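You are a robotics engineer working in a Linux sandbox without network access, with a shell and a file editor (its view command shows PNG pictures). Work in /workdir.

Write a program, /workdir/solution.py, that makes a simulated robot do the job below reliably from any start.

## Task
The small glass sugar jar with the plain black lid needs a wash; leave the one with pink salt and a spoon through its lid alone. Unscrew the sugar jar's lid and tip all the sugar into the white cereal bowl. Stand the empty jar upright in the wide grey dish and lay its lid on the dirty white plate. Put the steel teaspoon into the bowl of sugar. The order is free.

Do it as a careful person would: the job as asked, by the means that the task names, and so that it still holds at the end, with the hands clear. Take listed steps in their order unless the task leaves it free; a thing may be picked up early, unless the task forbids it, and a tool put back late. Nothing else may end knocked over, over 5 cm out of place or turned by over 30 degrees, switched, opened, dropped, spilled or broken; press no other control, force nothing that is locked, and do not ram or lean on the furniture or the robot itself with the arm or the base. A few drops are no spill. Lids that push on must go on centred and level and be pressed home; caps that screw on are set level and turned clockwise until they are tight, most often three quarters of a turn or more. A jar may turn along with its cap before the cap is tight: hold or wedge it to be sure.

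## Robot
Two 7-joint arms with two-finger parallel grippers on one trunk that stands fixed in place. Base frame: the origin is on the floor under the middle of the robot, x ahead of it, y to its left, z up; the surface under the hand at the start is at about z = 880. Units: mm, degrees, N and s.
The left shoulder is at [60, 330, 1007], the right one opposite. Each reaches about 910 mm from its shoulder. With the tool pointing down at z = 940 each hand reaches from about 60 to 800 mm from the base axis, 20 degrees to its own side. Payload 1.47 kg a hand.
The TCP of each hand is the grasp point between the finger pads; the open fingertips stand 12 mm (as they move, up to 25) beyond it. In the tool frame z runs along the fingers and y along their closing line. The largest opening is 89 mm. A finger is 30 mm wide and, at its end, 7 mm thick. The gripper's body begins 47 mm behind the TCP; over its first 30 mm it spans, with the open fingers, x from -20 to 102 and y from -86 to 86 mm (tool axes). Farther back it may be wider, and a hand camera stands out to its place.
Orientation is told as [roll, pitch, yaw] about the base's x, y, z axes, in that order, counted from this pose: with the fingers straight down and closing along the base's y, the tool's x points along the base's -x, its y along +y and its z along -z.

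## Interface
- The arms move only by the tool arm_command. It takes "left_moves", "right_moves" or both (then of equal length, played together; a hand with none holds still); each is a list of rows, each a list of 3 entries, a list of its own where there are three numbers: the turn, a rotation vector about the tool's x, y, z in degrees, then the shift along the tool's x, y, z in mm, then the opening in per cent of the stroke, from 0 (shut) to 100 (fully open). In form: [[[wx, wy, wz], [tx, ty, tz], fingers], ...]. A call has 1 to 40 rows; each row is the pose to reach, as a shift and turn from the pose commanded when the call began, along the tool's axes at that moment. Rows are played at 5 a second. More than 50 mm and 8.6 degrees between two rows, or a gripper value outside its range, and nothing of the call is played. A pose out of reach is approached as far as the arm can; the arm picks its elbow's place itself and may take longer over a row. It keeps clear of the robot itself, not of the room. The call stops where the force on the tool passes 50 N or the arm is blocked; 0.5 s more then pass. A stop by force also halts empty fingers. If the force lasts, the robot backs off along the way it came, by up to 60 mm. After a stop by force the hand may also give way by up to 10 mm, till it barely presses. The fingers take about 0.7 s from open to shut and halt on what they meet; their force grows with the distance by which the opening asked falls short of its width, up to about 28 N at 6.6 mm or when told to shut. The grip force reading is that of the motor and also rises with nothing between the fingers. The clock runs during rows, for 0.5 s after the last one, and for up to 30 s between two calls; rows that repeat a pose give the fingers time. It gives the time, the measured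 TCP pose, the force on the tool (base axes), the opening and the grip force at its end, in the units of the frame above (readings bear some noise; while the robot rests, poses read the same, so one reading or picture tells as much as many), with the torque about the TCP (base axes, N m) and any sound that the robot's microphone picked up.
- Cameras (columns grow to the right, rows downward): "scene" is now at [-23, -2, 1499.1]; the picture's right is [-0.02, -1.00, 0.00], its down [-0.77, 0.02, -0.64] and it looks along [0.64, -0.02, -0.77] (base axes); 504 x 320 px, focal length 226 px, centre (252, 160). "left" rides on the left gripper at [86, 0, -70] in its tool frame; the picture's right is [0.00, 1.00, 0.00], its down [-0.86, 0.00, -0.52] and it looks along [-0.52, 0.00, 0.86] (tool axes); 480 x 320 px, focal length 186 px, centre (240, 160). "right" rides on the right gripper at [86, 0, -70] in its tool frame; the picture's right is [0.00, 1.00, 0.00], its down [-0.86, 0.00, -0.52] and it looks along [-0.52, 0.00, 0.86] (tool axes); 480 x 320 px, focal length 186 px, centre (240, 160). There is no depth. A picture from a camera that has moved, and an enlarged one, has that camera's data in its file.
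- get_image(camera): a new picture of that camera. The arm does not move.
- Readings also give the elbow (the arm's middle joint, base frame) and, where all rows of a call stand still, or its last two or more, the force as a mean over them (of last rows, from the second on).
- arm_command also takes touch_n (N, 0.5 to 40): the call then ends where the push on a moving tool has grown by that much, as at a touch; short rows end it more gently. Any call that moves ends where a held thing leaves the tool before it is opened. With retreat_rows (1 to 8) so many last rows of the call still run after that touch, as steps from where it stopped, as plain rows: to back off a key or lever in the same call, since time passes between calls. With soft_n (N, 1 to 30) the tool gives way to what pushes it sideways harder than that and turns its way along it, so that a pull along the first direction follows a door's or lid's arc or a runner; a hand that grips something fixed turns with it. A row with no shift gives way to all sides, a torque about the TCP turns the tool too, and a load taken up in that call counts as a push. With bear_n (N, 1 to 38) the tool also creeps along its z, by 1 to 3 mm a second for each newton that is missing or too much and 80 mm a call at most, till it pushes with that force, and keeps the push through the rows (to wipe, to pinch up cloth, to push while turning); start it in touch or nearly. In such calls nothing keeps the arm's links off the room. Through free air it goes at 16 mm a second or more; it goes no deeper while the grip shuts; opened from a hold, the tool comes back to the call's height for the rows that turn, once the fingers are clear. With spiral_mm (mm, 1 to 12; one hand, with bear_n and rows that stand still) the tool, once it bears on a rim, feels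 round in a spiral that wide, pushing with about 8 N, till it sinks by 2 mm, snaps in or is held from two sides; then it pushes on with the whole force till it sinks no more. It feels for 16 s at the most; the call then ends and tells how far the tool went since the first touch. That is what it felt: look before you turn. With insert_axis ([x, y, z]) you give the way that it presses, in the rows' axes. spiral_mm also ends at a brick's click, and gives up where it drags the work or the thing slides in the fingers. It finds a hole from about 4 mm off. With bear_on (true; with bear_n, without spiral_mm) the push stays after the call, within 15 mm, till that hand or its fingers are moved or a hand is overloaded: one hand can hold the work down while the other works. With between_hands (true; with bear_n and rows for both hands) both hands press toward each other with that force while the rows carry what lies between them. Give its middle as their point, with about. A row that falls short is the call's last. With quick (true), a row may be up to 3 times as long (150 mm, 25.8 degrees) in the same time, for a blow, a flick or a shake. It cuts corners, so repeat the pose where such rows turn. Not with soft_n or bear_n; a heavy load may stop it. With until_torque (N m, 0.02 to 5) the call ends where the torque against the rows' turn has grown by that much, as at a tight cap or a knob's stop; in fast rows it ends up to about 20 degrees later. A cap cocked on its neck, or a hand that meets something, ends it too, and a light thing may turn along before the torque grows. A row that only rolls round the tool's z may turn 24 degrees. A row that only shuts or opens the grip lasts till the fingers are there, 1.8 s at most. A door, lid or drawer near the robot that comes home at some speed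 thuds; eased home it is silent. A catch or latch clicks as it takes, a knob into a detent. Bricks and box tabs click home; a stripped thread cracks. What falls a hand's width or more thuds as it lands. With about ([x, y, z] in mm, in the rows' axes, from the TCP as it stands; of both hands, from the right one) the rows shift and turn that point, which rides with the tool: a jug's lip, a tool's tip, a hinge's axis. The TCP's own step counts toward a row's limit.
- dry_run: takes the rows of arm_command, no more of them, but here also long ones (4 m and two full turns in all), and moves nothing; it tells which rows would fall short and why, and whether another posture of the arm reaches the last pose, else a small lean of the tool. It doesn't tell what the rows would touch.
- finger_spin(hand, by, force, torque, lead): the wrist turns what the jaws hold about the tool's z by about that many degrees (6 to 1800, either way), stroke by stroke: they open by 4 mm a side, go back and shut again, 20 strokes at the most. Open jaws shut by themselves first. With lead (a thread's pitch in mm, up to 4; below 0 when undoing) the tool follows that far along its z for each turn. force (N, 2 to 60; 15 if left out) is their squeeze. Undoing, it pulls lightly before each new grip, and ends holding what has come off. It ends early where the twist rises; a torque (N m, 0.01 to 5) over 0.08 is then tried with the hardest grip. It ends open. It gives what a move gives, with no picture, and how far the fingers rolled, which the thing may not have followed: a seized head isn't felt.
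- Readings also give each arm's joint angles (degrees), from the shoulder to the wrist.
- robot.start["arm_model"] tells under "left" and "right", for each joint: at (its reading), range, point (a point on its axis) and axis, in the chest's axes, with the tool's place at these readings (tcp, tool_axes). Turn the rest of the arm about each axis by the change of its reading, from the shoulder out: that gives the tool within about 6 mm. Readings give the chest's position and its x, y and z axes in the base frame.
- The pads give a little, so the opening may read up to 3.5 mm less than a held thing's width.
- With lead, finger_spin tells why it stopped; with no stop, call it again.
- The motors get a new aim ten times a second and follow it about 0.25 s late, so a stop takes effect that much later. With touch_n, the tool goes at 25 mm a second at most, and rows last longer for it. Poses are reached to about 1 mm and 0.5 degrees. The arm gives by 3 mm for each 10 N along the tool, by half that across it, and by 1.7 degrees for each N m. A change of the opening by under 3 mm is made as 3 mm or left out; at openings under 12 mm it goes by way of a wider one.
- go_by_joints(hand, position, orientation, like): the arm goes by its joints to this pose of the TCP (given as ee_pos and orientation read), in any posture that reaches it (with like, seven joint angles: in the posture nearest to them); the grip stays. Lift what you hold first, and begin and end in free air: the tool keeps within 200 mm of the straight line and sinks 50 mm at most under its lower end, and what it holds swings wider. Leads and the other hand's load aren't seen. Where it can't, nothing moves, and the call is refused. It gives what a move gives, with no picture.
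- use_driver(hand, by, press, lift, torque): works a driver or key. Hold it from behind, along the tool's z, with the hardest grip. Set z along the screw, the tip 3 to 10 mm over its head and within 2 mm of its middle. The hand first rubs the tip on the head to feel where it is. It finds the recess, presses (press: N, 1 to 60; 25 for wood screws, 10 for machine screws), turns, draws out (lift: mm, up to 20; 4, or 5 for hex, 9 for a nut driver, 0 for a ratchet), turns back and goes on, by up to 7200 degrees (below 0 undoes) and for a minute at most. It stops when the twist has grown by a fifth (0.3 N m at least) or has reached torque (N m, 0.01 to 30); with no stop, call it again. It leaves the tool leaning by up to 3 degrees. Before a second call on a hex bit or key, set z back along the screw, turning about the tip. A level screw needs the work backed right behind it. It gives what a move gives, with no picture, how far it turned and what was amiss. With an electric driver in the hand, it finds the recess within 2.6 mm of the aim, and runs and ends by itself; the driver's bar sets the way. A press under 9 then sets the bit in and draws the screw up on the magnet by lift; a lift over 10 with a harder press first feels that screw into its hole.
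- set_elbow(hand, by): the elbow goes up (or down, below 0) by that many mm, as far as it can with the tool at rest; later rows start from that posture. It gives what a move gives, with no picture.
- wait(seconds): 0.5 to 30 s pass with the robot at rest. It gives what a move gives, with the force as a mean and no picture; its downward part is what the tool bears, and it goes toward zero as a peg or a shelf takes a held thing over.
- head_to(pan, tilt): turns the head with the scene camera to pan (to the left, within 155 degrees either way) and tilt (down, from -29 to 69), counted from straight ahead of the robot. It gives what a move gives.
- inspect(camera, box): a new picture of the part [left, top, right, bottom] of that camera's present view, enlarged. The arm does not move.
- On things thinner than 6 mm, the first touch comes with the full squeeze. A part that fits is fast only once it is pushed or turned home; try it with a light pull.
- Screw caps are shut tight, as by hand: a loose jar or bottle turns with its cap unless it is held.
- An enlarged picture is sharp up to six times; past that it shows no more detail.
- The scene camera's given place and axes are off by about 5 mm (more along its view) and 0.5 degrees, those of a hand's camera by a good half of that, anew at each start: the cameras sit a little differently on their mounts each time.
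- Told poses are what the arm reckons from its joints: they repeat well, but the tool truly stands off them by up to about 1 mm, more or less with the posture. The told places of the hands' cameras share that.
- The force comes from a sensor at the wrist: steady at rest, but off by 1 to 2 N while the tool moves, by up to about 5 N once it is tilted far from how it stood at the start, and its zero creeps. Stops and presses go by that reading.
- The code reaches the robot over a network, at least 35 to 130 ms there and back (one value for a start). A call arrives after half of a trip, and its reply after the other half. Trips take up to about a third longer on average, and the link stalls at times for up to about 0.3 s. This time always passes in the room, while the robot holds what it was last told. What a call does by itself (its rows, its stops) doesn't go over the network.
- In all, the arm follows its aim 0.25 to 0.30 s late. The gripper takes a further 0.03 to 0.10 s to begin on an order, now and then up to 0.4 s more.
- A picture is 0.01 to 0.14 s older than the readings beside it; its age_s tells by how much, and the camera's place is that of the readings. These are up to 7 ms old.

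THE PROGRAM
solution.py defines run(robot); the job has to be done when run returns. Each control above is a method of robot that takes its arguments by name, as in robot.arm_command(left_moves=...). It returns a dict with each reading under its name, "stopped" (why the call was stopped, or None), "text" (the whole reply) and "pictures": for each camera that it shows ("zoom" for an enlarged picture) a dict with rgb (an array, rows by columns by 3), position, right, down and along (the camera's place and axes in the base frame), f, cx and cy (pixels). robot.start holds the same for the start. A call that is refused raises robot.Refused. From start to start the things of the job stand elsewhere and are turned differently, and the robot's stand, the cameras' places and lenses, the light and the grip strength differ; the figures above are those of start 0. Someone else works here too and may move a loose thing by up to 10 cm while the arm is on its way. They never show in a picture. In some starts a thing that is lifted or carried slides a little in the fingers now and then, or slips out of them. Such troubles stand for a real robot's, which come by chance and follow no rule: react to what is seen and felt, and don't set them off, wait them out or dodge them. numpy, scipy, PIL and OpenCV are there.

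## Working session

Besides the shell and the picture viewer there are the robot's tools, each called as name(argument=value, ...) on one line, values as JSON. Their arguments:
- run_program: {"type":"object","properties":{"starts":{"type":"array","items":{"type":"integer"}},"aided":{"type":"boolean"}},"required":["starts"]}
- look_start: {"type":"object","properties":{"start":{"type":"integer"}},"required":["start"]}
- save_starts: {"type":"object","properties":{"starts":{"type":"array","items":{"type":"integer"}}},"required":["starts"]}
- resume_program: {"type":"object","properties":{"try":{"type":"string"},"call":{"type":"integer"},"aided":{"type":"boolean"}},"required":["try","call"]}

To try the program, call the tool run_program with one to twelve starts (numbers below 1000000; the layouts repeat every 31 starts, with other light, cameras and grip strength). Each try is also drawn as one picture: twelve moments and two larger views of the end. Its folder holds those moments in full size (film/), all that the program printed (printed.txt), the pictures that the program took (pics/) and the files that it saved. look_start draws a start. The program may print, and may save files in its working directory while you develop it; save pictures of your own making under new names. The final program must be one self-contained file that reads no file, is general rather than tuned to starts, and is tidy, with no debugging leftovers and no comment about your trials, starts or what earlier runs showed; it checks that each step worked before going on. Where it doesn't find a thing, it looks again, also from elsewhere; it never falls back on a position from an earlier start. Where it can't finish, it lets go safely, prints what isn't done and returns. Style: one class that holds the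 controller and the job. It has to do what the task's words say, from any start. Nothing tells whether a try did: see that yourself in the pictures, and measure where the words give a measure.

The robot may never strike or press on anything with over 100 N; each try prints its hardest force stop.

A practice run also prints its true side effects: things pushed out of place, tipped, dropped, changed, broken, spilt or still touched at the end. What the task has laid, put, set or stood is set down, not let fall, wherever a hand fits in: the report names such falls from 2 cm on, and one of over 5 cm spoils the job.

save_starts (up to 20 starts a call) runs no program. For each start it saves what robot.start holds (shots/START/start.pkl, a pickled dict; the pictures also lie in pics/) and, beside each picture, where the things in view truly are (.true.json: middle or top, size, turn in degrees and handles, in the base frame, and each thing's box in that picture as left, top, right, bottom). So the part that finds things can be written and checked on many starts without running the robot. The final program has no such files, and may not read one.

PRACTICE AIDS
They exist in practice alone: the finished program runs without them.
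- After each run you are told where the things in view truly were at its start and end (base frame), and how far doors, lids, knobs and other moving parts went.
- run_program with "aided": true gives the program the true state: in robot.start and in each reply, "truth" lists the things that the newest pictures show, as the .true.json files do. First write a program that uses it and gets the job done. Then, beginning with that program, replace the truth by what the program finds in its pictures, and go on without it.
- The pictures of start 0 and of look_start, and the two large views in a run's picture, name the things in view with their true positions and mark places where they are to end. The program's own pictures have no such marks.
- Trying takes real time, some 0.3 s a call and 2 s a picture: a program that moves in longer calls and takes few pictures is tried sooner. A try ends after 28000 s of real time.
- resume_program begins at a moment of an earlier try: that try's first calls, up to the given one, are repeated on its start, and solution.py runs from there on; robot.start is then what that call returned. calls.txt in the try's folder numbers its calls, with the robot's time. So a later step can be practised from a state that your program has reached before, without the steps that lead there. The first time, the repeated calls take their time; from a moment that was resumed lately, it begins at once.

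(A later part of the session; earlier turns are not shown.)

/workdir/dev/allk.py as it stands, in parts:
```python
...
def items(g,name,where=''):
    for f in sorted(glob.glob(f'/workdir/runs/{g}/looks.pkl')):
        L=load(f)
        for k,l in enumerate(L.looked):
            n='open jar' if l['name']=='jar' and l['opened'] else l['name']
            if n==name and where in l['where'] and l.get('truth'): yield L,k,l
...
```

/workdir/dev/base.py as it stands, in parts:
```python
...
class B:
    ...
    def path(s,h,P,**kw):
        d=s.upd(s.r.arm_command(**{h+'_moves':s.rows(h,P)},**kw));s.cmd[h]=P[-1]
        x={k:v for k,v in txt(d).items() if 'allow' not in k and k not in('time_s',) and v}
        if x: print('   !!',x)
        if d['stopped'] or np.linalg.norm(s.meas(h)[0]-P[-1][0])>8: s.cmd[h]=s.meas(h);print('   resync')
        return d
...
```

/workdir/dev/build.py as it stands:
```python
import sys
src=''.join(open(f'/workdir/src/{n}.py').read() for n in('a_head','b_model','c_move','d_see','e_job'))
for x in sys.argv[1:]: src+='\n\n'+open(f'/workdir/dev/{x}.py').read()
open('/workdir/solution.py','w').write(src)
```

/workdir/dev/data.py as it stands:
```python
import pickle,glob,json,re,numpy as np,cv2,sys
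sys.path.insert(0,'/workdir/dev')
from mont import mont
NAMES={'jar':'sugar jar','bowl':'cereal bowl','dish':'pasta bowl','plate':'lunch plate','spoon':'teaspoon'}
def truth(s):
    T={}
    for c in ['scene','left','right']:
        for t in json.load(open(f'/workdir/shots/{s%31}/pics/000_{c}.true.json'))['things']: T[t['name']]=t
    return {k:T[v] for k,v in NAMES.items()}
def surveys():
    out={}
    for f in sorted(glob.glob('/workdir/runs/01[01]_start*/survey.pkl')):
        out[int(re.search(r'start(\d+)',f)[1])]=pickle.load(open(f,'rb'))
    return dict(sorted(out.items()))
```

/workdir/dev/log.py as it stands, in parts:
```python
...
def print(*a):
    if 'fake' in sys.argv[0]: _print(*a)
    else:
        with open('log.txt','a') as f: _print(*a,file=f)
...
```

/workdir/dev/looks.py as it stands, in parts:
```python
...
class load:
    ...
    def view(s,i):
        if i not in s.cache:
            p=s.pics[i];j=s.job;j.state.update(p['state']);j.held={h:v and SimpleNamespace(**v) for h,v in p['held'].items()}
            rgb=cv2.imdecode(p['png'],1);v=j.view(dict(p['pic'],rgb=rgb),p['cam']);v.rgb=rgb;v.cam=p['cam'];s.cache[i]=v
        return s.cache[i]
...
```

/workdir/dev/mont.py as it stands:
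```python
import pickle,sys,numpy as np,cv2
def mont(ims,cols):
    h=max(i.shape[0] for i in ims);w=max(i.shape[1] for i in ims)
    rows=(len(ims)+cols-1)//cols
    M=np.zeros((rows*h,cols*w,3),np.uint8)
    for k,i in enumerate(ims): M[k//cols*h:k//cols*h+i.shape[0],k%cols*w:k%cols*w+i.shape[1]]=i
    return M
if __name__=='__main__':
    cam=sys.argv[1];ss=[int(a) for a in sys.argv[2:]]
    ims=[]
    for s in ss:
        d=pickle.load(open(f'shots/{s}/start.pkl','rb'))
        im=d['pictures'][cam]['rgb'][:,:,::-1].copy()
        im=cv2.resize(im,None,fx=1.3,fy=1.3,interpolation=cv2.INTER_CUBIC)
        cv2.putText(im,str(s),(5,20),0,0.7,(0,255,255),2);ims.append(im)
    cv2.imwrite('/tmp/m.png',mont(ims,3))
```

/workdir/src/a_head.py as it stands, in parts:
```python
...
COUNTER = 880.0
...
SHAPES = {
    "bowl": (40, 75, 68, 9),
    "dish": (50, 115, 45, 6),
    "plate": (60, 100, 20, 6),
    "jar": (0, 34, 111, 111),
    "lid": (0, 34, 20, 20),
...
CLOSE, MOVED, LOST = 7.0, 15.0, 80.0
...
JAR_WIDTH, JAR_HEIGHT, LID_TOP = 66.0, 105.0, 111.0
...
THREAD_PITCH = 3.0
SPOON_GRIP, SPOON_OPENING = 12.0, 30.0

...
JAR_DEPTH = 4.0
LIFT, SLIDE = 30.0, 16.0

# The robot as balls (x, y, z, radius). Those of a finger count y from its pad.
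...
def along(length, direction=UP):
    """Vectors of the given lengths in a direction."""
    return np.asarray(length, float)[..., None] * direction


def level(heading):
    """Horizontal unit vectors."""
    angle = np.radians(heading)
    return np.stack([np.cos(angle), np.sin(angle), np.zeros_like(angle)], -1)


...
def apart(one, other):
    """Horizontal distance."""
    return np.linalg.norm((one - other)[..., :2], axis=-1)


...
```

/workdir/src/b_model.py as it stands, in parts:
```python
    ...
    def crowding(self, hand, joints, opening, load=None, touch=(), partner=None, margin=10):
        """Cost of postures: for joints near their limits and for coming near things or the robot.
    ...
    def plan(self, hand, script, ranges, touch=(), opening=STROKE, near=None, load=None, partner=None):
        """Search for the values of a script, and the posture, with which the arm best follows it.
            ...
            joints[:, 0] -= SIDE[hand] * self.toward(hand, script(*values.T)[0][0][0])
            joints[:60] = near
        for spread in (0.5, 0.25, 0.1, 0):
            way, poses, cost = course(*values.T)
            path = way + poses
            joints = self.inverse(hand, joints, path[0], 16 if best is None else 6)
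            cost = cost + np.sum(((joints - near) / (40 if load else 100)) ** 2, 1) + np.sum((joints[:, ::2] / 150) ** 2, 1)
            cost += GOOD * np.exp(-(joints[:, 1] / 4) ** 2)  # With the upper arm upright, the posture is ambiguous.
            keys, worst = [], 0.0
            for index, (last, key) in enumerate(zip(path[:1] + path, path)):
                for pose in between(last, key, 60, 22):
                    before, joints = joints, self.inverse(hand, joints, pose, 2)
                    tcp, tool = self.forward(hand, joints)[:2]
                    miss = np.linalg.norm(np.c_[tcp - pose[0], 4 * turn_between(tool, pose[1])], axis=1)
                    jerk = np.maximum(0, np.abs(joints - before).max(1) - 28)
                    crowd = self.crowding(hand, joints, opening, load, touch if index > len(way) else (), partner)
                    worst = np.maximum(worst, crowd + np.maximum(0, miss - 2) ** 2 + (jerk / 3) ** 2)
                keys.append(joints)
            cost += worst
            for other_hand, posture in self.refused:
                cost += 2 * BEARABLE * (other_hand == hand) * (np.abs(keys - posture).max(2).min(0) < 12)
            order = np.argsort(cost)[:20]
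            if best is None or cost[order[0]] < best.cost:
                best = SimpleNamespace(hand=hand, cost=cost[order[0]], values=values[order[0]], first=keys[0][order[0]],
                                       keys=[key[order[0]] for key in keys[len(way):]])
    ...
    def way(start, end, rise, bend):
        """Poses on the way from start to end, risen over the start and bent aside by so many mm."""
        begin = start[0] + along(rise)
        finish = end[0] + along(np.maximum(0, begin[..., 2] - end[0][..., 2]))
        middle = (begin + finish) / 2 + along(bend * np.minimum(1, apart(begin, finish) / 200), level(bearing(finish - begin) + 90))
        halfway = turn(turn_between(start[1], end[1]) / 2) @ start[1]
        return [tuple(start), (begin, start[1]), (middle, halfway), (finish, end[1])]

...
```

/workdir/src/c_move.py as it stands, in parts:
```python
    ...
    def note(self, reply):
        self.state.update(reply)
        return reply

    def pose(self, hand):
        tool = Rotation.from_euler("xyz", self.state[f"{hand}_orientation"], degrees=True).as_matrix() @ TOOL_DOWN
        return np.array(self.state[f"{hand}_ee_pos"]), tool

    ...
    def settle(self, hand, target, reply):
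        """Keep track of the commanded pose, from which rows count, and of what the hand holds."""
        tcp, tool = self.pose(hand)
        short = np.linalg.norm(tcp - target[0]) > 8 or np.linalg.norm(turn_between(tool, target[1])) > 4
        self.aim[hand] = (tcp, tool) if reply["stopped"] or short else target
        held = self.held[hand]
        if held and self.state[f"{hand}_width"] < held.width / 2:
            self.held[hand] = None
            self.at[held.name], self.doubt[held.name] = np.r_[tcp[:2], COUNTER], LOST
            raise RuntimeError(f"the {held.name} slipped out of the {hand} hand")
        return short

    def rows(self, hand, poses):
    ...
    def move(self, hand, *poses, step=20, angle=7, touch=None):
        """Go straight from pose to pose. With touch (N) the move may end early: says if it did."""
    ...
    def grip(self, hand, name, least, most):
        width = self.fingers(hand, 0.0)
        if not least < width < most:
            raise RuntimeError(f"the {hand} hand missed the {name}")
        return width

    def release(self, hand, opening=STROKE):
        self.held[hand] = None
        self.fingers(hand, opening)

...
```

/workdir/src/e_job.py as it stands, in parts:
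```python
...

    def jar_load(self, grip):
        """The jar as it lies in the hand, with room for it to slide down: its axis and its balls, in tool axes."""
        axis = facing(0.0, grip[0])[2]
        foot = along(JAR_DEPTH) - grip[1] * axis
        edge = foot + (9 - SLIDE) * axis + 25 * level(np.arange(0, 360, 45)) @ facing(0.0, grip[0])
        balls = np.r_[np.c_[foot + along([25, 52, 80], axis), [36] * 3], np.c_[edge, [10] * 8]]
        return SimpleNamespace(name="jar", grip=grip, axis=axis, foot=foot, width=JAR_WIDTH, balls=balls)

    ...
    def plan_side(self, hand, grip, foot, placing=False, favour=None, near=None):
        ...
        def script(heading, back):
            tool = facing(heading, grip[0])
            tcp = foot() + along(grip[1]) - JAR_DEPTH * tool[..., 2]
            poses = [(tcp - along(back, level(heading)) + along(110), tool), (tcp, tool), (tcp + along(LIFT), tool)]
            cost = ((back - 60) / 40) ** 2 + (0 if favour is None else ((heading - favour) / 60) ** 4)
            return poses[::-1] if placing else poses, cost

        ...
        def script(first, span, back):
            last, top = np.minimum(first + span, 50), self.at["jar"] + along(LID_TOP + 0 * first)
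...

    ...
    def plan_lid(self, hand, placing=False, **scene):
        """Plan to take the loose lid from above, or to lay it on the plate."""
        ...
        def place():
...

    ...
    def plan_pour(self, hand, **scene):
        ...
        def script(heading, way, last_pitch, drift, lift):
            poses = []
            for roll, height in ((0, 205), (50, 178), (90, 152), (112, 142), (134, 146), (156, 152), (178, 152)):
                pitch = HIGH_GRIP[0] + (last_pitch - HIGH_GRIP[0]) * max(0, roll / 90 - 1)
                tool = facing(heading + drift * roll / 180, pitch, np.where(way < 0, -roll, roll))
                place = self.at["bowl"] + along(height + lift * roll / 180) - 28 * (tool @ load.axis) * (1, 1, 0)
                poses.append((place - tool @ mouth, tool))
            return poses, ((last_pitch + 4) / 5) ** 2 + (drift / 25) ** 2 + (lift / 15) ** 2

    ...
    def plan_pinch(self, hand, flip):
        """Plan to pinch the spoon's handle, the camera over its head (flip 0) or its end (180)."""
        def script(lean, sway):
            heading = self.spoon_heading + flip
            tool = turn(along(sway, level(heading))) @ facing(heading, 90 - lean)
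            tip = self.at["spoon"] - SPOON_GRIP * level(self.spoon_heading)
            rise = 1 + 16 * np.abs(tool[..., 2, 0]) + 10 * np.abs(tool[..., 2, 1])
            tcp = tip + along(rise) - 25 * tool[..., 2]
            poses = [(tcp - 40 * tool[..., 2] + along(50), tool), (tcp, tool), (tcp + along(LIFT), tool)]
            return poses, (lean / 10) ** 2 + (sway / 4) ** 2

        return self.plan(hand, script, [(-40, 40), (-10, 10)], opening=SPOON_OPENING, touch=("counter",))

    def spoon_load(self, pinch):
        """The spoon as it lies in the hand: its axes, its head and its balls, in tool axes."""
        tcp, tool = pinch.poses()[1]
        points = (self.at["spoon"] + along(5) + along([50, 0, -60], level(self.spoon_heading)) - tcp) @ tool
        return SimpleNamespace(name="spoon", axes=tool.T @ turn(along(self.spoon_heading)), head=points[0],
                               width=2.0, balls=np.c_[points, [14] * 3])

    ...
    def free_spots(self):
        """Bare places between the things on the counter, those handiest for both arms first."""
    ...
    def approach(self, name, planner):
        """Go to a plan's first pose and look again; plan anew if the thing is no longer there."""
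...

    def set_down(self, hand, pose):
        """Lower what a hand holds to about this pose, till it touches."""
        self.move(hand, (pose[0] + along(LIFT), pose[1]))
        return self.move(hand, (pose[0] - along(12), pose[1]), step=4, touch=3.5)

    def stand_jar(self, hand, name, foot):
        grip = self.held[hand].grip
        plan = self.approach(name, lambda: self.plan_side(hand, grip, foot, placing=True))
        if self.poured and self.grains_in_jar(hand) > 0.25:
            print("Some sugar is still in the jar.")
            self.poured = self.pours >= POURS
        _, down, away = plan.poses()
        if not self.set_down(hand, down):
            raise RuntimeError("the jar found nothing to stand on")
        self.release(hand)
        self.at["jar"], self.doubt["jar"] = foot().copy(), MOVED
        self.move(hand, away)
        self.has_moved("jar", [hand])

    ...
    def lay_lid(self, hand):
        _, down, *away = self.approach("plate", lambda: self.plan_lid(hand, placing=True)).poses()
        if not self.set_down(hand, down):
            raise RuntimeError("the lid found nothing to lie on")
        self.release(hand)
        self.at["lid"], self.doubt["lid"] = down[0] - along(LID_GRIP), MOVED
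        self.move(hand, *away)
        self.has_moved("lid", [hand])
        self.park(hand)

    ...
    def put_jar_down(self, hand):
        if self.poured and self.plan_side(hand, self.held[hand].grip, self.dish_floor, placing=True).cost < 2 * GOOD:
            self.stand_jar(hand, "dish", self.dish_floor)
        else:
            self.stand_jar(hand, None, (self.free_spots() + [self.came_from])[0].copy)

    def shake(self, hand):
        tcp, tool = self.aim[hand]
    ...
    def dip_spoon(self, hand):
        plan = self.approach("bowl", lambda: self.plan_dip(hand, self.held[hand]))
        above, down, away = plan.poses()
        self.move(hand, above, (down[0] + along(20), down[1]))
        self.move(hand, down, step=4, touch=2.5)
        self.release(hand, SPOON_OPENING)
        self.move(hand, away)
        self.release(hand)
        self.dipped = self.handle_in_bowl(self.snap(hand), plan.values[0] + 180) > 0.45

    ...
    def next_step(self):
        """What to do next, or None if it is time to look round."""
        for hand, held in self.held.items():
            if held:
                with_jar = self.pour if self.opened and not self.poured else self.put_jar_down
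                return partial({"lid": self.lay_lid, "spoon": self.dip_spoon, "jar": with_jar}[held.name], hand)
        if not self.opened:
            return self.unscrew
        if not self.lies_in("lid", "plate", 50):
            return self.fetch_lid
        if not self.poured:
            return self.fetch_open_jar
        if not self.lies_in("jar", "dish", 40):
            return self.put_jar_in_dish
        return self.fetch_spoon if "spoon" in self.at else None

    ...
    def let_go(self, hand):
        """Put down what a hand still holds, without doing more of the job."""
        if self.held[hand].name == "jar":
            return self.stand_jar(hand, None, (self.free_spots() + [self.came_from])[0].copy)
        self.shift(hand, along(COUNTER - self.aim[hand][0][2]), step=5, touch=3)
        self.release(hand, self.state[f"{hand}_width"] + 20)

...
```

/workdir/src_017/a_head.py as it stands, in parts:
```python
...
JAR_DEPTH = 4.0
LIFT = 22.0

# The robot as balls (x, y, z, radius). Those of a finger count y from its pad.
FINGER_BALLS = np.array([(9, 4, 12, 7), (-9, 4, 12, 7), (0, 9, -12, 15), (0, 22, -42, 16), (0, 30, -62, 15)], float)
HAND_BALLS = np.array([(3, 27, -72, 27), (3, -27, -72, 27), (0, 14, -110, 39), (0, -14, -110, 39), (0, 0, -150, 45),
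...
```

```bash
cd /workdir && grep -n "" runs/018_start70/log.txt | sed -n 108,140p | cut -c1-170; grep -n "" runs/018_start73/log.txt | grep -v "route\|plan " | sed -n '/fetch_spoon.approach/,$p' | cut -c1-170 | head -34
```

```text
108:      find 17 jar hold_jar/close_in [486.9, -87.1, 880.0]  score 0.62 shown 1.00 off 2.0 0.0s
109:    138.3 close_in right [473.0, -104.3, 994.4] F [0.5, -0.6, 0.4] T [-0.01, 0.03, 0.1] w 88.7 0.0 
110:      find 18 jar hold_jar/close_in [486.5, -86.1, 880.0]  score 0.58 shown 1.00 off 1.8 0.0s
111:    139.6 close_in right [486.0, -88.0, 957.5] F [0.1, -0.6, 0.2] T [0.03, -0.01, 0.06] w 88.7 0.0 
112:      find 19 jar hold_jar/close_in [486.4, -84.9, 880.0]  score 0.62 shown 1.00 off 2.0 0.0s
113:    140.5 hold_jar right [485.9, -88.4, 957.6] F [0.2, -0.6, 0.2] T [0.02, -0.01, 0.07] w 88.7 0.0 
114:    142.2 grip right [486.0, -88.9, 958.2] F [-0.2, -0.9, 3.2] T [-0.04, 0.08, 0.06] w 64.8 28.3 
115:    143.2 lift_jar right [486.2, -88.8, 988.0] F [0.6, -0.9, 0.9] T [0.01, 0.01, 0.12] w 58.0 10.6 
116:      plan plan_pour right cost 5.0 [80.3, 0.7, -3.7, 0.6, 18.1, 57.8, 70.3] [-12, -6, 53, 130, 110, 42, -75] 2.0s
117:    148.3 approach right [456.3, 109.2, 1058.1] F [-1.0, -1.9, 0.8] T [-0.1, 0.08, 0.06] w 56.4 22.8 
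118:      find 20 bowl pour/approach [500.8, 210.3, 880.0]  score 0.54 shown 1.45 off 107.0 0.1s
119:      plan plan_pour right cost 6.3 [74.2, 0.3, -3.6, 7.2, 23.7, 48.4, 51.2] [-78, -24, 119, 110, 120, 43, -65] 2.0s
120:      route right 1 [24]
121:    155.0 approach right [499.5, 206.6, 1105.6] F [0.5, -0.9, -1.6] T [0.04, -0.01, 0.09] w 56.4 22.5 
122:      find 21 bowl pour/approach [494.8, 206.8, 880.0]  score 0.76 shown 1.64 off 6.9 0.1s
123:      use bowl/r:6 [74.2, 0.3, -3.6, 7.2, 23.7, 48.4, 51.2] [-78, -24, 119, 110, 120, 43, -65]
124:    159.3 pour right [450.2, 234.3, 1042.5] F [0.4, -0.5, -1.6] T [-0.02, -0.12, 0.06] w 56.4 22.6 
125:      find 22 bowl pour [500.6, 211.5, 880.0]  score 0.92 shown 1.18 off 1.3 0.1s
126:    166.8 pour right [500.2, 222.4, 1082.7] F [0.3, -0.5, -1.4] T [-0.04, -0.05, 0.05] w 56.4 22.5 
127:    169.0 shake right [500.3, 222.3, 1083.2] F [0.4, -0.7, -1.3] T [-0.05, -0.05, 0.07] w 56.4 22.6 
128:    175.6 pour right [499.8, 207.1, 1058.4] F [-0.3, 0.1, 0.2] T [-0.02, -0.01, 0.01] w 56.4 22.6 
129:      plan plan_side right cost 2.6 [68.6, 63.4, 20.3, 15.6] [-119, 50, 83, 127, 23, 66, -113] 1.8s
130:      plan plan_side right cost 2.7 [26.4, 63.3, 8.1, 49.9] [-56, -17, 12, 156, 95, 67, -137] 1.7s
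131:    185.7 approach right [457.9, -449.9, 1066.1] F [0.4, -0.4, -1.0] T [0.0, 0.04, 0.07] w 56.4 22.9 
132:      find 23 dish stand_jar/approach [458.6, -448.0, 880.0]  score 1.12 shown 1.68 off 2.8 0.1s
133:      use dish/r:3 [26.4, 63.3, 8.1, 49.9] [-56, -17, 12, 156, 95, 67, -137]
134:      grains 0.05
135:    187.5 set_down right [459.1, -450.2, 999.9] F [0.9, 1.7, 12.3] T [0.29, 0.1, 0.05] w 56.4 23.1 
136:    188.5 set_down right [458.7, -450.0, 999.9] F [0.8, -0.5, 0.3] T [0.03, -0.1, 0.03] w 56.4 22.6 touch
137:    189.6 release right [457.6, -449.7, 1000.2] F [0.3, -0.5, 0.1] T [0.02, 0.0, 0.08] w 88.7 0.1 
138:    191.2 stand_jar right [400.8, -477.1, 1073.2] F [0.4, -0.7, 0.1] T [0.03, 0.02, 0.12] w 88.7 0.0 
139:      find 24 jar stand_jar [461.2, -446.1, 886.0]  score 0.62 shown 1.00 off 1.7 0.0s
140:      route right 1 [61]
126:      find 25 spoon fetch_spoon/approach [680.2, -79.7, 880.0] 65.4 score 0.91 shown 2.85 off 0.6 1.6s
127:      use spoon/r:3 [1.8, 0.2] [20, 40, 2, 70, 0, 68, -39]
128:    211.9 release right [673.1, -92.3, 996.6] F [-0.1, 0.6, 0.2] T [-0.08, -0.02, 0.0] w 29.6 0.1 
129:    212.9 close_in right [673.7, -91.9, 960.7] F [0.2, 0.7, 0.2] T [-0.08, 0.02, 0.01] w 29.6 0.1 
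130:      find 26 spoon fetch_spoon/close_in [680.3, -79.0, 880.0] 66.0 score 0.76 shown 0.95 off 0.7 0.6s
131:    214.5 close_in right [674.9, -91.7, 924.5] F [0.1, 0.3, 0.2] T [-0.04, 0.02, 0.01] w 29.6 0.1 
132:      find 27 spoon fetch_spoon/close_in [673.8, -78.5, 880.0] -16.5 score 0.22 shown 0.79 off 6.5 0.6s
133:    215.9 fetch_spoon right [675.1, -91.5, 918.9] F [-0.1, 0.4, 0.0] T [-0.04, -0.01, 0.01] w 29.6 0.1 
134:    218.0 fetch_spoon right [675.0, -91.4, 905.7] F [-0.5, 0.2, 0.9] T [-0.03, -0.02, 0.01] w 29.6 0.1 touch
135:    218.8 shift right [674.9, -91.4, 907.3] F [-0.1, 0.4, 0.1] T [-0.05, -0.02, 0.0] w 29.6 0.2 
136:    219.7 grip right [674.9, -91.4, 907.5] F [-0.1, 0.4, 0.0] T [-0.04, -0.01, 0.01] w 0.0 22.8 
137:Trouble: the right hand missed the spoon.
138:    220.7 release right [674.8, -91.4, 907.5] F [-0.2, 0.5, 0.0] T [-0.06, -0.03, 0.01] w 29.9 0.1 
139:    222.1 shift right [674.4, -91.9, 971.4] F [0.0, 0.5, -0.2] T [-0.06, 0.0, 0.0] w 29.9 0.0 
140:    223.3 shift right [646.8, -103.4, 1011.5] F [0.0, 0.5, -0.3] T [-0.07, 0.01, 0.0] w 29.9 0.1 
142:      find 28 bowl survey [388.1, 146.5, 880.0]  score 1.25 shown 3.00 off 2.4 0.1s
143:      find 29 dish survey [481.9, -574.6, 880.0]  score 1.24 shown 2.60 off 1.7 0.1s
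144:      find 30 plate survey [628.9, 174.5, 880.0]  score 1.23 shown 3.00 off 3.0 0.1s
145:      find 31 jar survey [483.8, -571.4, 886.0]  score 0.81 shown 2.29 off 4.3 0.1s
146:      find 32 lid survey [628.0, 177.6, 886.0]  score 1.29 shown 3.00 off 5.6 0.1s
147:      find 33 spoon survey [699.9, -141.6, 880.0] 57.6 score 0.79 shown 3.00 off 64.9 1.7s
155:    241.1 approach right [692.2, -153.7, 996.7] F [0.0, 0.6, 0.0] T [-0.07, 0.01, 0.0] w 29.9 0.1 
156:      find 34 spoon fetch_spoon/approach [700.7, -142.1, 880.0] 61.0 score 1.03 shown 3.00 off 1.0 1.7s
157:      use spoon/r:2 [2.2, -0.1] [3, 41, 19, 71, -12, 68, -36]
158:    243.7 release right [692.2, -153.9, 996.7] F [0.0, 0.6, -0.1] T [-0.07, 0.0, 0.0] w 29.9 0.1 
159:    244.7 close_in right [693.8, -153.5, 961.1] F [-0.2, 0.4, 0.2] T [-0.05, -0.02, 0.01] w 29.9 0.0 
160:      find 35 spoon fetch_spoon/close_in [700.6, -140.9, 880.0] 62.7 score 0.70 shown 0.96 off 1.2 0.5s
161:    246.3 close_in right [694.1, -153.3, 925.4] F [-0.3, 0.6, 0.1] T [-0.07, -0.04, -0.01] w 29.9 0.1 
162:      find 36 spoon fetch_spoon/close_in [700.6, -139.7, 880.0] 62.3 score 0.63 shown 0.79 off 2.4 0.5s
163:    247.7 fetch_spoon right [694.2, -153.1, 918.6] F [-0.1, 0.9, -0.1] T [-0.12, -0.01, 0.0] w 29.9 0.1 
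164:    249.6 fetch_spoon right [694.3, -152.8, 905.8] F [-0.3, 0.5, 0.6] T [-0.09, 0.0, 0.0] w 29.9 0.0 touch
165:    250.4 shift right [694.4, -152.9, 906.7] F [0.0, 0.7, -0.1] T [-0.1, 0.01, 0.0] w 29.9 0.2 
166:    251.6 grip right [694.5, -152.9, 906.9] F [-0.2, 0.7, -0.1] T [-0.08, -0.02, 0.0] w 7.2 27.4 
167:    252.6 fetch_spoon right [694.5, -154.2, 937.0] F [-0.3, 0.6, -0.3] T [-0.09, -0.03, -0.01] w 7.2 27.8 
```

```bash
cd /workdir/dev && python - <<'E'
from looks import *
ims=[]
for r,ks in [('018_start70',[20,22]),('018_start67',[19])]:
    L=load(r)
    for k in ks:
        for i in L.looked[k]['ids']:
            ims.append(L.view(i).rgb[:,:,::-1].copy())
cv2.imwrite('/tmp/m.png',mont(ims,3))
E
```

```text
(no output)
```

View /tmp/m.png

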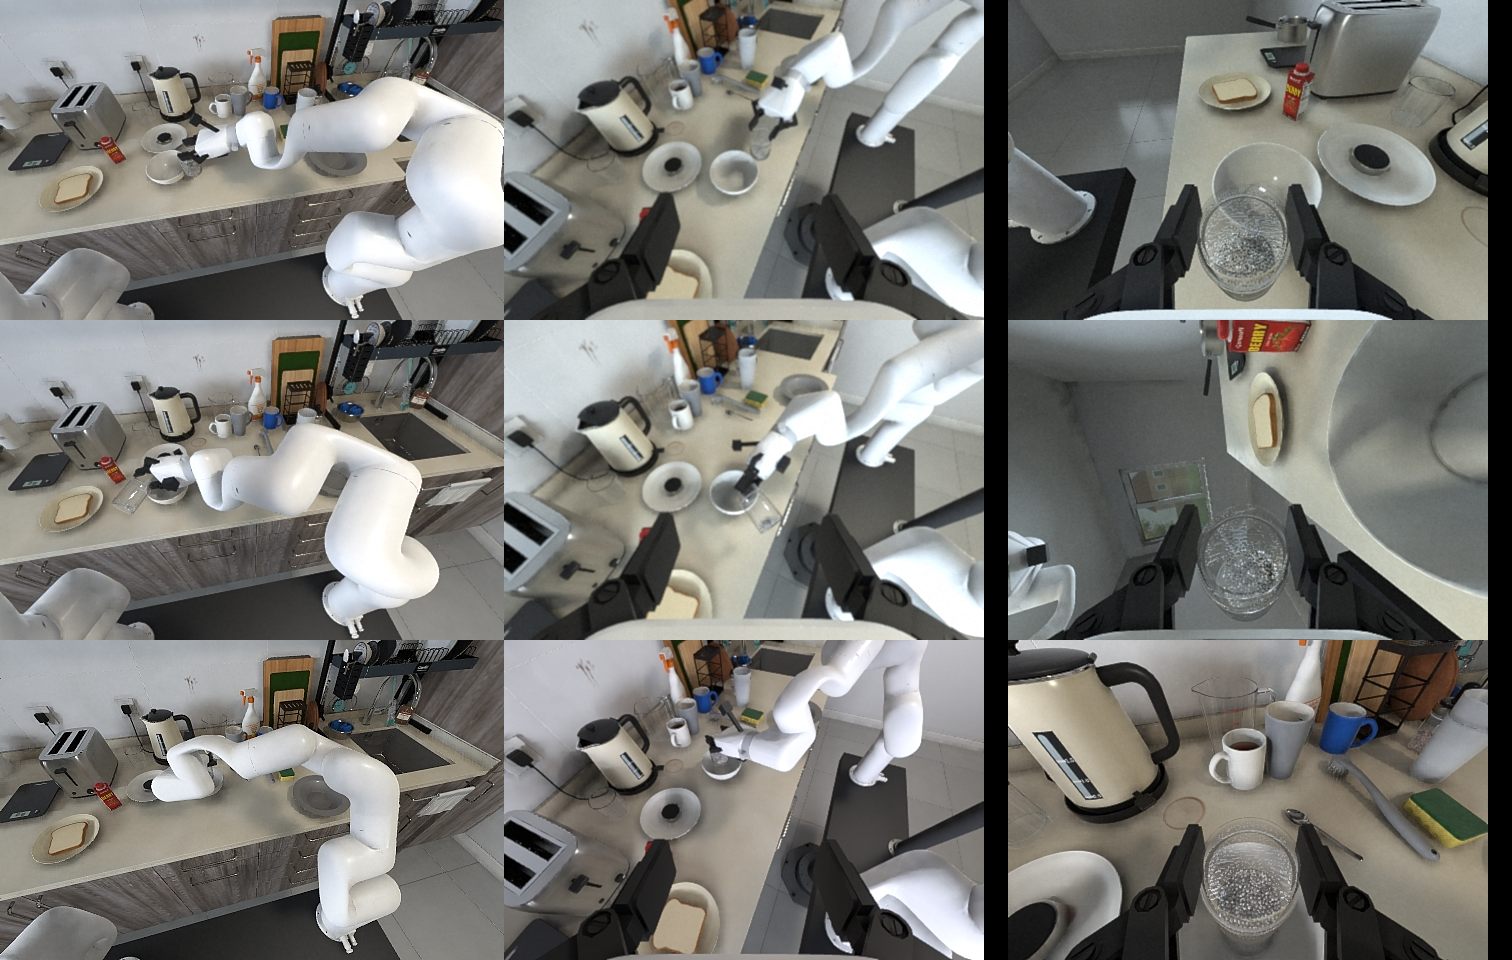

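```bash
cd /workdir && python - <<'E'
def sub(f,a,b,n=1):
    s=open(f'src/{f}.py').read();assert s.count(a)>=1,(f,a);assert n==0 or s.count(a)==n,(f,a,s.count(a));open(f'src/{f}.py','w').write(s.replace(a,b))
sub('a_head','LIFT, SLIDE = 30.0, 16.0\n','''LIFT = 22.0
# A jar that slides down in the fingers ends up hanging by its neck.
SLIDE, NECK_GRIP, NECK_WIDTH = 28.0, 108.0, 57.0
''')
sub('a_head','SPOON_GRIP, SPOON_OPENING = 12.0, 30.0','SPOON_OPENING = 30.0')
sub('c_move','''        held = self.held[hand]
        if held and self.state[f"{hand}_width"] < held.width / 2:
            self.held[hand] = None
            self.at[held.name], self.doubt[held.name] = np.r_[tcp[:2], COUNTER], LOST
            raise RuntimeError(f"the {held.name} slipped out of the {hand} hand")
        return short
''','''        if self.held[hand] and self.state[f"{hand}_width"] < self.held[hand].width - 5:
            self.lose_hold(hand)
        return short

    def lose_hold(self, hand):
        """The fingers have closed further than they should: take note of what became of their load."""
        held, width = self.held[hand], self.note(self.robot.wait(seconds=1))[f"{hand}_width"]
        if held.name == "jar" and width > NECK_WIDTH - 5:
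            self.held[hand] = self.jar_load((held.grip[0], NECK_GRIP), NECK_WIDTH)
            raise RuntimeError(f"the jar slid down in the {hand} hand")
        self.held[hand] = None
        self.at[held.name], self.doubt[held.name] = np.r_[self.pose(hand)[0][:2], COUNTER], LOST
        raise RuntimeError(f"the {held.name} slipped out of the {hand} hand")
''')
sub('e_job','def jar_load(self, grip):','def jar_load(self, grip, width=JAR_WIDTH):')
sub('e_job','foot=foot, width=JAR_WIDTH, balls=balls)','foot=foot, width=width, balls=balls)')
sub('e_job','foot + along([25, 52, 80], axis), [36] * 3]','foot + along([12, 46, 80], axis), [36] * 3]')
sub('e_job','width=2.0, balls=np.c_[points, [14] * 3])','width=6.0, balls=np.c_[points, [14] * 3])')
sub('e_job','''            poses = [(tcp - along(back, level(heading)) + along(110), tool), (tcp, tool), (tcp + along(LIFT), tool)]
''','''            above = tcp + along(2 * LIFT if placing else LIFT)
            poses = [(tcp - along(back, level(heading)) + along(110), tool), (tcp, tool), (above, tool)]
''')
sub('e_job','((0, 205), (50, 178)','((0, 210), (45, 198)')
sub('e_job','''    def set_down(self, hand, pose):
        """Lower what a hand holds to about this pose, till it touches."""
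        self.move(hand, (pose[0] + along(LIFT), pose[1]))
        return self.move(hand, (pose[0] - along(12), pose[1]), step=4, touch=3.5)
''','''    def set_down(self, hand, above, down):
        """Lower what a hand holds from one pose to about the other, till it touches, and let go of it."""
        self.move(hand, above)
        if not self.move(hand, (down[0] - along(12), down[1]), step=4, touch=3.5):
            raise RuntimeError(f"the {self.held[hand].name} found nothing to rest on")
        self.release(hand)
''')
sub('e_job','''        _, down, away = plan.poses()
        if not self.set_down(hand, down):
            raise RuntimeError("the jar found nothing to stand on")
        self.release(hand)
''','''        above, down, away = plan.poses()
        self.set_down(hand, above, down)
''')
sub('e_job','''        _, down, *away = self.approach("plate", lambda: self.plan_lid(hand, placing=True)).poses()
        if not self.set_down(hand, down):
            raise RuntimeError("the lid found nothing to lie on")
        self.release(hand)
''','''        above, down, *away = self.approach("plate", lambda: self.plan_lid(hand, placing=True)).poses()
        self.set_down(hand, above, down)
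''')
sub('e_job','''        else:
            self.stand_jar(hand, None, (self.free_spots() + [self.came_from])[0].copy)
''','''        else:
            self.stand_jar_aside(hand)

    def stand_jar_aside(self, hand):
        """Stand the jar on the counter: where it came from if it is still near there, else at a handy place."""
        spots = [self.came_from] if apart(self.came_from, self.aim[hand][0]) < 60 else []
        self.stand_jar(hand, None, (spots + self.free_spots() + [self.came_from])[0].copy)
''')
sub('e_job','return self.stand_jar(hand, None, (self.free_spots() + [self.came_from])[0].copy)','return self.stand_jar_aside(hand)')
sub('e_job','''                with_jar = self.pour if self.opened and not self.poured else self.put_jar_down
''','''                with_jar = self.pour if self.opened and not self.poured and held.width == JAR_WIDTH else self.put_jar_down
''')
sub('e_job','''        def script(lean, sway):
''','''        def script(lean, sway, behind):
''')
sub('e_job','tip = self.at["spoon"] - SPOON_GRIP * level(self.spoon_heading)','tip = self.at["spoon"] - along(behind, level(self.spoon_heading))')
sub('e_job','return poses, (lean / 10) ** 2 + (sway / 4) ** 2','return poses, (lean / 10) ** 2 + (sway / 4) ** 2 + ((behind - 12) / 6) ** 2')
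sub('e_job','[(-40, 40), (-10, 10)], opening','[(-40, 40), (-16, 16), (-6, 22)], opening')
sub('b_model','''                    crowd = self.crowding(hand, joints, opening, load, touch if index > len(way) else (), partner)
''','''                    crowd = self.crowding(hand, joints, opening, load, touches[index], partner)
''')
sub('b_model','''            keys, worst = [], 0.0
''','''            keys, worst = [], 0.0
            touches = [("counter", *SHAPES)] * 2 + [()] * 3 if load else [()]
            touches += [touch] * len(poses)
''')
E
sed -n '/def plan(/,/return best/p' src/b_model.py | sed -n 28,48p
```

```text
        for spread in (0.5, 0.25, 0.1, 0):
            way, poses, cost = course(*values.T)
            path = way + poses
            joints = self.inverse(hand, joints, path[0], 16 if best is None else 6)
            cost = cost + np.sum(((joints - near) / (40 if load else 100)) ** 2, 1) + np.sum((joints[:, ::2] / 150) ** 2, 1)
            cost += GOOD * np.exp(-(joints[:, 1] / 4) ** 2)  # With the upper arm upright, the posture is ambiguous.
            keys, worst = [], 0.0
            touches = [("counter", *SHAPES)] * 2 + [()] * 3 if load else [()]
            touches += [touch] * len(poses)
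            for index, (last, key) in enumerate(zip(path[:1] + path, path)):
                for pose in between(last, key, 60, 22):
                    before, joints = joints, self.inverse(hand, joints, pose, 2)
                    tcp, tool = self.forward(hand, joints)[:2]
                    miss = np.linalg.norm(np.c_[tcp - pose[0], 4 * turn_between(tool, pose[1])], axis=1)
                    jerk = np.maximum(0, np.abs(joints - before).max(1) - 28)
                    crowd = self.crowding(hand, joints, opening, load, touches[index], partner)
                    worst = np.maximum(worst, crowd + np.maximum(0, miss - 2) ** 2 + (jerk / 3) ** 2)
                keys.append(joints)
            cost += worst
            for other_hand, posture in self.refused:
                cost += 2 * BEARABLE * (other_hand == hand) * (np.abs(keys - posture).max(2).min(0) < 12)
```

```bash
cd /workdir && python - <<'E'
def sub(f,a,b,n=1):
    s=open(f'src/{f}.py').read();assert s.count(a)>=1,(f,a);assert n==0 or s.count(a)==n,(f,a,s.count(a));open(f'src/{f}.py','w').write(s.replace(a,b))
sub('b_model','''            touches = [("counter", *SHAPES)] * 2 + [()] * 3 if load else [()]
            touches += [touch] * len(poses)
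''','')
sub('b_model','''                    crowd = self.crowding(hand, joints, opening, load, touches[index], partner)
''','''                    crowd = self.crowding(hand, joints, opening, load if index else None,
                                          touch if index > len(way) else (), partner)
''')
E
python dev/build.py log && cd /tmp && (timeout 560 python /workdir/dev/fake.py $(seq 0 2 30) > /tmp/fa.txt 2>&1 & timeout 560 python /workdir/dev/fake.py $(seq 1 2 29) > /tmp/fb.txt 2>&1; wait; sort -n /tmp/fa.txt /tmp/fb.txt | cut -c1-200)
```

```text
0 cpu 26 t 171  jar/r:3 None/l:3 plate/l:1 jar/r:2 bowl/r:8 dish/r:3 spoon/r:4 bowl/r:1
1 cpu 33 t 192  jar/l:2 None/l:1 jar/r:1 None/l:3 plate/l:0 jar/r:1 bowl/r:7 dish/r:3 spoon/r:3 bowl/r:0
2 cpu 31 t 190  jar/l:2 None/l:1 jar/r:1 None/l:2 plate/l:0 jar/r:1 bowl/r:7 dish/r:1 spoon/r:3 bowl/r:1
3 cpu 33 t 180  jar/l:2 None/l:1 jar/r:6 None/l:4 plate/l:1 jar/r:1 bowl/r:6 dish/r:3 spoon/r:3 bowl/r:0
4 cpu 27 t 177  jar/l:6 None/r:6 plate/r:3 jar/r:4 bowl/r:7 dish/r:1 spoon/r:2 bowl/r:2
5 cpu 25 t 169  jar/r:1 None/l:2 plate/l:0 jar/r:1 bowl/r:6 dish/r:2 spoon/r:3 bowl/r:2
6 cpu 26 t 168  jar/r:2 None/l:6 plate/l:1 jar/l:2 bowl/l:6 dish/l:3 spoon/r:2 bowl/r:2
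7 cpu 27 t 163  jar/r:1 None/l:2 plate/l:1 jar/r:1 bowl/r:6 dish/r:1 spoon/r:5 bowl/r:2
8 cpu 38 t 177  jar/r:2 None/r:1 jar/r:7 None/l:5 plate/l:1 jar/r:1 bowl/r:6 dish/r:1 spoon/r:3 bowl/r:0
9 cpu 35 t 191  jar/l:2 None/l:1 jar/r:1 None/l:3 plate/l:0 jar/r:1 bowl/r:7 dish/r:2 spoon/r:4 bowl/r:2
10 cpu 28 t 164  jar/r:1 None/l:2 plate/l:0 jar/r:1 bowl/r:6 dish/r:1 spoon/r:3 bowl/r:1
11 cpu 27 t 169  jar/r:3 None/l:3 plate/l:1 jar/r:2 bowl/r:7 dish/r:1 spoon/r:2 bowl/r:0
12 cpu 32 t 188  jar/l:2 None/l:1 jar/r:1 None/l:3 plate/l:0 jar/r:1 bowl/r:6 dish/r:3 spoon/r:2 bowl/r:2
13 cpu 23 t 167  jar/r:1 None/l:3 plate/l:4 jar/r:1 bowl/r:6 dish/r:2 spoon/r:4 bowl/r:2
14 cpu 29 t 172  jar/r:1 None/l:3 plate/l:0 jar/r:1 bowl/r:6 dish/r:2 spoon/r:2 bowl/r:1
15 cpu 26 t 172  jar/r:1 None/l:3 plate/l:0 jar/r:1 bowl/r:6 dish/r:1 spoon/r:3 bowl/r:2
16 cpu 27 t 168  jar/r:6 None/l:4 plate/l:1 jar/r:2 bowl/r:6 dish/r:1 spoon/r:2 bowl/r:0
17 cpu 29 t 176  jar/r:1 None/l:3 plate/l:0 jar/r:1 bowl/r:7 dish/r:2 spoon/r:3 bowl/r:0
18 cpu 25 t 171  jar/r:1 None/l:3 plate/l:0 jar/r:1 bowl/r:6 dish/r:2 spoon/r:3 bowl/r:4
19 cpu 27 t 168  jar/r:1 None/l:3 plate/l:5 jar/r:1 bowl/r:7 dish/r:2 spoon/r:8 bowl/r:4
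20 cpu 32 t 178  jar/l:2 None/l:2 jar/r:6 None/l:4 plate/l:1 jar/r:1 bowl/r:7 dish/r:1 spoon/l:4 bowl/l:2
21 cpu 27 t 170  jar/r:1 None/l:4 plate/l:3 jar/r:1 bowl/r:7 dish/r:1 spoon/r:3 bowl/r:2
22 cpu 25 t 168  jar/r:1 None/l:3 plate/l:0 jar/r:1 bowl/r:7 dish/r:1 spoon/r:3 bowl/r:2
23 cpu 26 t 164  jar/r:1 None/l:3 plate/l:3 jar/r:1 bowl/r:7 dish/r:2 spoon/r:4 bowl/r:2
24 cpu 32 t 189  jar/l:2 None/l:1 jar/r:1 None/l:2 plate/l:0 jar/r:1 bowl/r:6 dish/r:1 spoon/r:3 bowl/r:3
25 cpu 28 t 173  jar/r:3 None/l:10 plate/l:2 jar/r:2 bowl/r:8 dish/r:2 spoon/r:3 bowl/r:3
26 cpu 34 t 187  jar/l:2 None/l:2 jar/r:1 None/l:3 plate/l:0 jar/r:1 bowl/r:6 dish/r:1 spoon/r:3 bowl/r:2
27 cpu 29 t 166  jar/r:4 None/l:3 plate/l:1 jar/r:1 Trouble: the right hand has no safe way to the bowl. Trouble: the right hand has no safe way to the bowl. bowl/r:37 dish/r:12 spoon/l:2 bowl/l:1
28 cpu 28 t 173  jar/r:1 None/l:3 plate/l:3 jar/r:1 bowl/r:9 dish/r:1 spoon/r:5 bowl/r:3
29 cpu 33 t 195  jar/l:2 None/l:1 jar/r:1 None/l:3 plate/l:0 jar/r:1 bowl/r:6 dish/r:2 spoon/r:4 bowl/r:2
30 cpu 30 t 181  jar/l:2 None/l:2 jar/r:8 None/l:5 plate/l:1 jar/r:1 bowl/r:12 dish/r:1 spoon/r:2 bowl/r:1
```

```bash
cd /tmp && grep -n "plan \|use \|Trouble" fake27.txt | sed -n 6,30p | cut -c1-170; python - <<'E'
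import sys;sys.path[:0]=['/workdir','/workdir/dev']
from data import truth
print({k:v['centre'] for k,v in truth(27).items()})
E
```

```text
20:      plan plan_twist left cost 2.9 [-45.2, 90.5, 3.2] [-67, -14, 61, 114, 13, 74, 10] 0.6s
23:      use None/l:3 [-45.2, 90.5, 3.2] [-67, -14, 61, 114, 13, 74, 10]
34:      plan plan_lid left cost 0.9 [29.5, -0.0, 0.0, 0.0, -12.2] [-90, 20, 37, 106, -14, 59, -17] 1.3s
36:      use plate/l:1 [29.5, -0.0, 0.0, 0.0, -12.2] [-90, 20, 37, 106, -14, 59, -17]
45:      plan plan_side left cost 1.4 [-85.1, 61.3] [-46, 17, 18, 118, 57, 90, -137] 0.3s
46:      plan plan_pour left cost 222.2 [-20.5, -0.6, -2.3, -12.2, 0.4, 27.6, -51.3] [-91, -36, -12, 154, 51, 106, -83] 1.8s
47:      plan plan_side left cost 246.1 [-68.0, 45.6, 60.3, 98.6] [162, -77, -111, 58, 5, 33, -80] 1.7s
48:      plan plan_side right cost 1.5 [81.9, 61.2] [50, 42, 2, 80, 110, 30, -124] 0.4s
49:      plan plan_pour right cost 222.2 [105.1, 0.9, -4.5, 7.5, 5.0, 23.9, 1.7] [74, 56, 8, 47, 68, 27, -37] 2.1s
50:      plan plan_side right cost 1.5 [52.9, 64.7, 1.1, -0.2] [9, 58, 25, 58, 75, 19, -105] 1.6s
52:      plan plan_side right cost 1.5 [83.3, 60.7] [50, 42, 1, 80, 108, 32, -123] 0.3s
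55:      use jar/r:1 [83.3, 60.7] [50, 42, 1, 80, 108, 32, -123]
62:      plan plan_pour right cost 71.6 [106.5, 0.3, 1.4, 2.9, 1.0, 72.5, 160.0] [71, 57, 14, 47, 63, 25, -37] 1.6s
63:Trouble: the right hand has no safe way to the bowl.
64:      plan plan_pour right cost 69.1 [106.6, 1.0, -5.6, 2.0, 6.5, 131.6, 154.1] [73, 56, 10, 47, 66, 26, -37] 1.6s
65:Trouble: the right hand has no safe way to the bowl.
66:      plan plan_pour right cost 36.6 [109.6, 0.7, -7.3, -0.3, 12.9, 60.4, 54.9] [68, 58, 21, 46, 55, 27, -35] 1.6s
69:      use bowl/r:37 [109.6, 0.7, -7.3, -0.3, 12.9, 60.4, 54.9] [68, 58, 21, 46, 55, 27, -35]
74:      plan plan_side right cost 11.8 [19.9, 59.2, 0.0, 33.2] [26, 62, 17, 58, 52, -22, -60] 1.7s
75:      plan plan_side right cost 11.9 [59.4, 51.6, 0.0, -66.2] [-6, 71, 59, 59, 20, 16, -82] 1.6s
78:      use dish/r:12 [59.4, 51.6, 0.0, -66.2] [-6, 71, 59, 59, 20, 16, -82]
85:      plan plan_pinch left cost 1.9 [-0.5, 0.6, 10.8] [-14, 33, -4, 81, 2, 66, -51] 0.2s
86:      plan plan_pinch left cost 6.9 [-4.8, -0.6, 14.3] [18, 41, -51, 86, 37, 68, 108] 0.2s
87:      plan plan_pinch right cost 38731.5 [29.0, 16.0, 10.7] [65, 77, -28, 22, 0, 49, 98] 0.2s
88:      plan plan_pinch right cost 36226.6 [-4.4, -16.0, 6.6] [56, 75, -4, 22, 0, 46, -91] 0.2s
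{'jar': [505.0, 329.0, 932.0], 'bowl': [242.0, 537.0, 914.0], 'dish': [832.0, 38.0, 902.0], 'plate': [357.0, 781.0, 890.0], 'spoon': [667.0, 507.0, 887.0]}
```

```bash
cd /workdir && python - <<'E'
def sub(f,a,b,n=1):
    s=open(f'src/{f}.py').read();assert s.count(a)>=1,(f,a);assert n==0 or s.count(a)==n,(f,a,s.count(a));open(f'src/{f}.py','w').write(s.replace(a,b))
sub('b_model','load if index else None','load if index > 1 else None')
sub('b_model','return [tuple(start), (begin, start[1]), (middle, halfway), (finish, end[1])]','return [tuple(start), (begin, start[1]), (begin, start[1]), (middle, halfway), (finish, end[1])]')
sub('b_model','"""Poses on the way from start to end, risen over the start and bent aside by so many mm."""','"""Poses on the way from start to end: it rises by so many mm, pauses, and bends aside by so many."""')
E
python dev/build.py log && cd /tmp && (timeout 560 python /workdir/dev/fake.py 27 58 3 > /tmp/fa.txt 2>&1 & timeout 560 python /workdir/dev/fake.py 30 8 0 > /tmp/fb.txt 2>&1; wait; sort -n /tmp/fa.txt /tmp/fb.txt | cut -c1-200;  grep -h "plan_pour" fake27.txt fake30.txt fake8.txt fake0.txt| cut -c1-170)
```

```text
                              ~~~~^^^^^^^^^^^^^^^^^^^^^^^^^^^^^^^^^^^^^^
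    r=Fake(n);buf=io.StringIO();t=time.time();err=''
    s.n=n;s.start=pickle.load(open(f'/workdir/shots/{n}/start.pkl','rb'));s.T=truth(n);s.start['truth']=list(s.T.values())
  File "/workdir/dev/fake.py", line 10, in __init__
  File "/workdir/dev/fake.py", line 44, in <module>
0 cpu 32 t 176  jar/r:3 None/l:3 plate/l:1 jar/r:2 bowl/r:8 dish/r:3 spoon/r:4 bowl/r:1
FileNotFoundError: [Errno 2] No such file or directory: '/workdir/shots/58/start.pkl'
Traceback (most recent call last):
8 cpu 39 t 182  jar/l:2 None/l:1 jar/r:7 None/l:5 plate/l:1 jar/r:1 bowl/r:6 dish/r:1 spoon/r:3 bowl/r:0
27 cpu 35 t 117  jar/r:4 None/l:3 plate/l:1 jar/r:1 bowl/r:41 Trouble: the right hand fell short: out of reach. Trouble: the right hand has no safe way to the bowl. Trouble: the right hand has no safe
30 cpu 42 t 183  jar/l:2 None/l:2 jar/r:8 None/l:5 plate/l:1 jar/r:1 bowl/r:12 dish/r:1 spoon/r:2 bowl/r:1
      plan plan_pour left cost 222.2 [-20.5, -0.6, -2.3, -12.2, 0.4, 27.6, -51.3] [-91, -36, -12, 154, 51, 106, -83] 1.8s
      plan plan_pour right cost 222.2 [105.1, 0.9, -4.5, 7.5, 5.0, 23.9, 1.7] [74, 56, 8, 47, 68, 27, -37] 2.1s
      plan plan_pour right cost 41.3 [107.2, 0.7, -8.0, 3.6, 23.6, 116.9, 54.3] [70, 57, 16, 46, 59, 26, -35] 2.1s
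      plan plan_pour right cost 68279.7 [78.1, -0.6, 4.1, 32.3, 14.4, 86.8, -48.6] [76, 105, -172, 43, -167, 48, -63] 2.3s
      plan plan_pour right cost 68238.0 [148.1, 1.0, -5.9, -21.4, 4.6, 140.0, 86.4] [76, 89, -126, 30, -169, 98, -44] 2.4s
      plan plan_pour right cost 68174.5 [72.8, -0.4, -0.6, -8.0, 22.5, 105.2, -63.4] [76, 112, -172, 54, -172, 50, -38] 2.4s
      plan plan_pour right cost 67993.8 [41.6, -0.6, 12.0, 28.5, 29.0, 108.4, -59.8] [76, 109, -172, 60, -172, 67, -7] 2.4s
      plan plan_pour left cost 221.6 [-112.2, -0.3, -4.2, -9.5, 0.0, 29.5, -15.7] [-18, -26, 20, 146, 68, 104, -85] 2.1s
      plan plan_pour right cost 225.0 [97.1, 0.4, -2.2, 16.2, 2.0, 8.5, 85.9] [8, -29, 26, 149, 95, 71, -73] 2.2s
      plan plan_pour right cost 11.6 [102.8, 0.9, 1.1, -11.9, 24.5, 86.8, 70.8] [77, -32, -31, 150, 81, 38, -71] 2.1s
      plan plan_pour left cost 221.8 [-93.3, -0.8, -0.6, 0.1, 0.7, 24.3, -21.1] [-27, -14, 22, 137, 75, 89, -81] 2.0s
      plan plan_pour right cost 222.9 [71.9, 0.4, -5.4, -11.8, 7.5, 24.4, -51.2] [-4, -7, 52, 128, 124, 27, -83] 1.9s
      plan plan_pour right cost 6.3 [121.3, 0.9, -3.7, 0.2, 17.2, 86.1, 21.5] [1, 18, 29, 103, 65, 80, -72] 1.8s
      plan plan_pour left cost 223.9 [-114.8, -1.0, -6.0, 8.1, 5.3, 24.7, -92.4] [-122, 27, 127, 140, 49, 82, -74] 1.9s
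      plan plan_pour right cost 222.3 [15.3, -0.3, -5.1, -1.2, 0.0, 35.2, 53.1] [21, -19, 39, 139, -92, 36, 77] 1.9s
      plan plan_pour right cost 7.8 [1.6, -0.3, -2.3, 6.6, 20.8, 103.2, -23.0] [28, -13, 42, 134, -80, 55, 74] 1.8s
```

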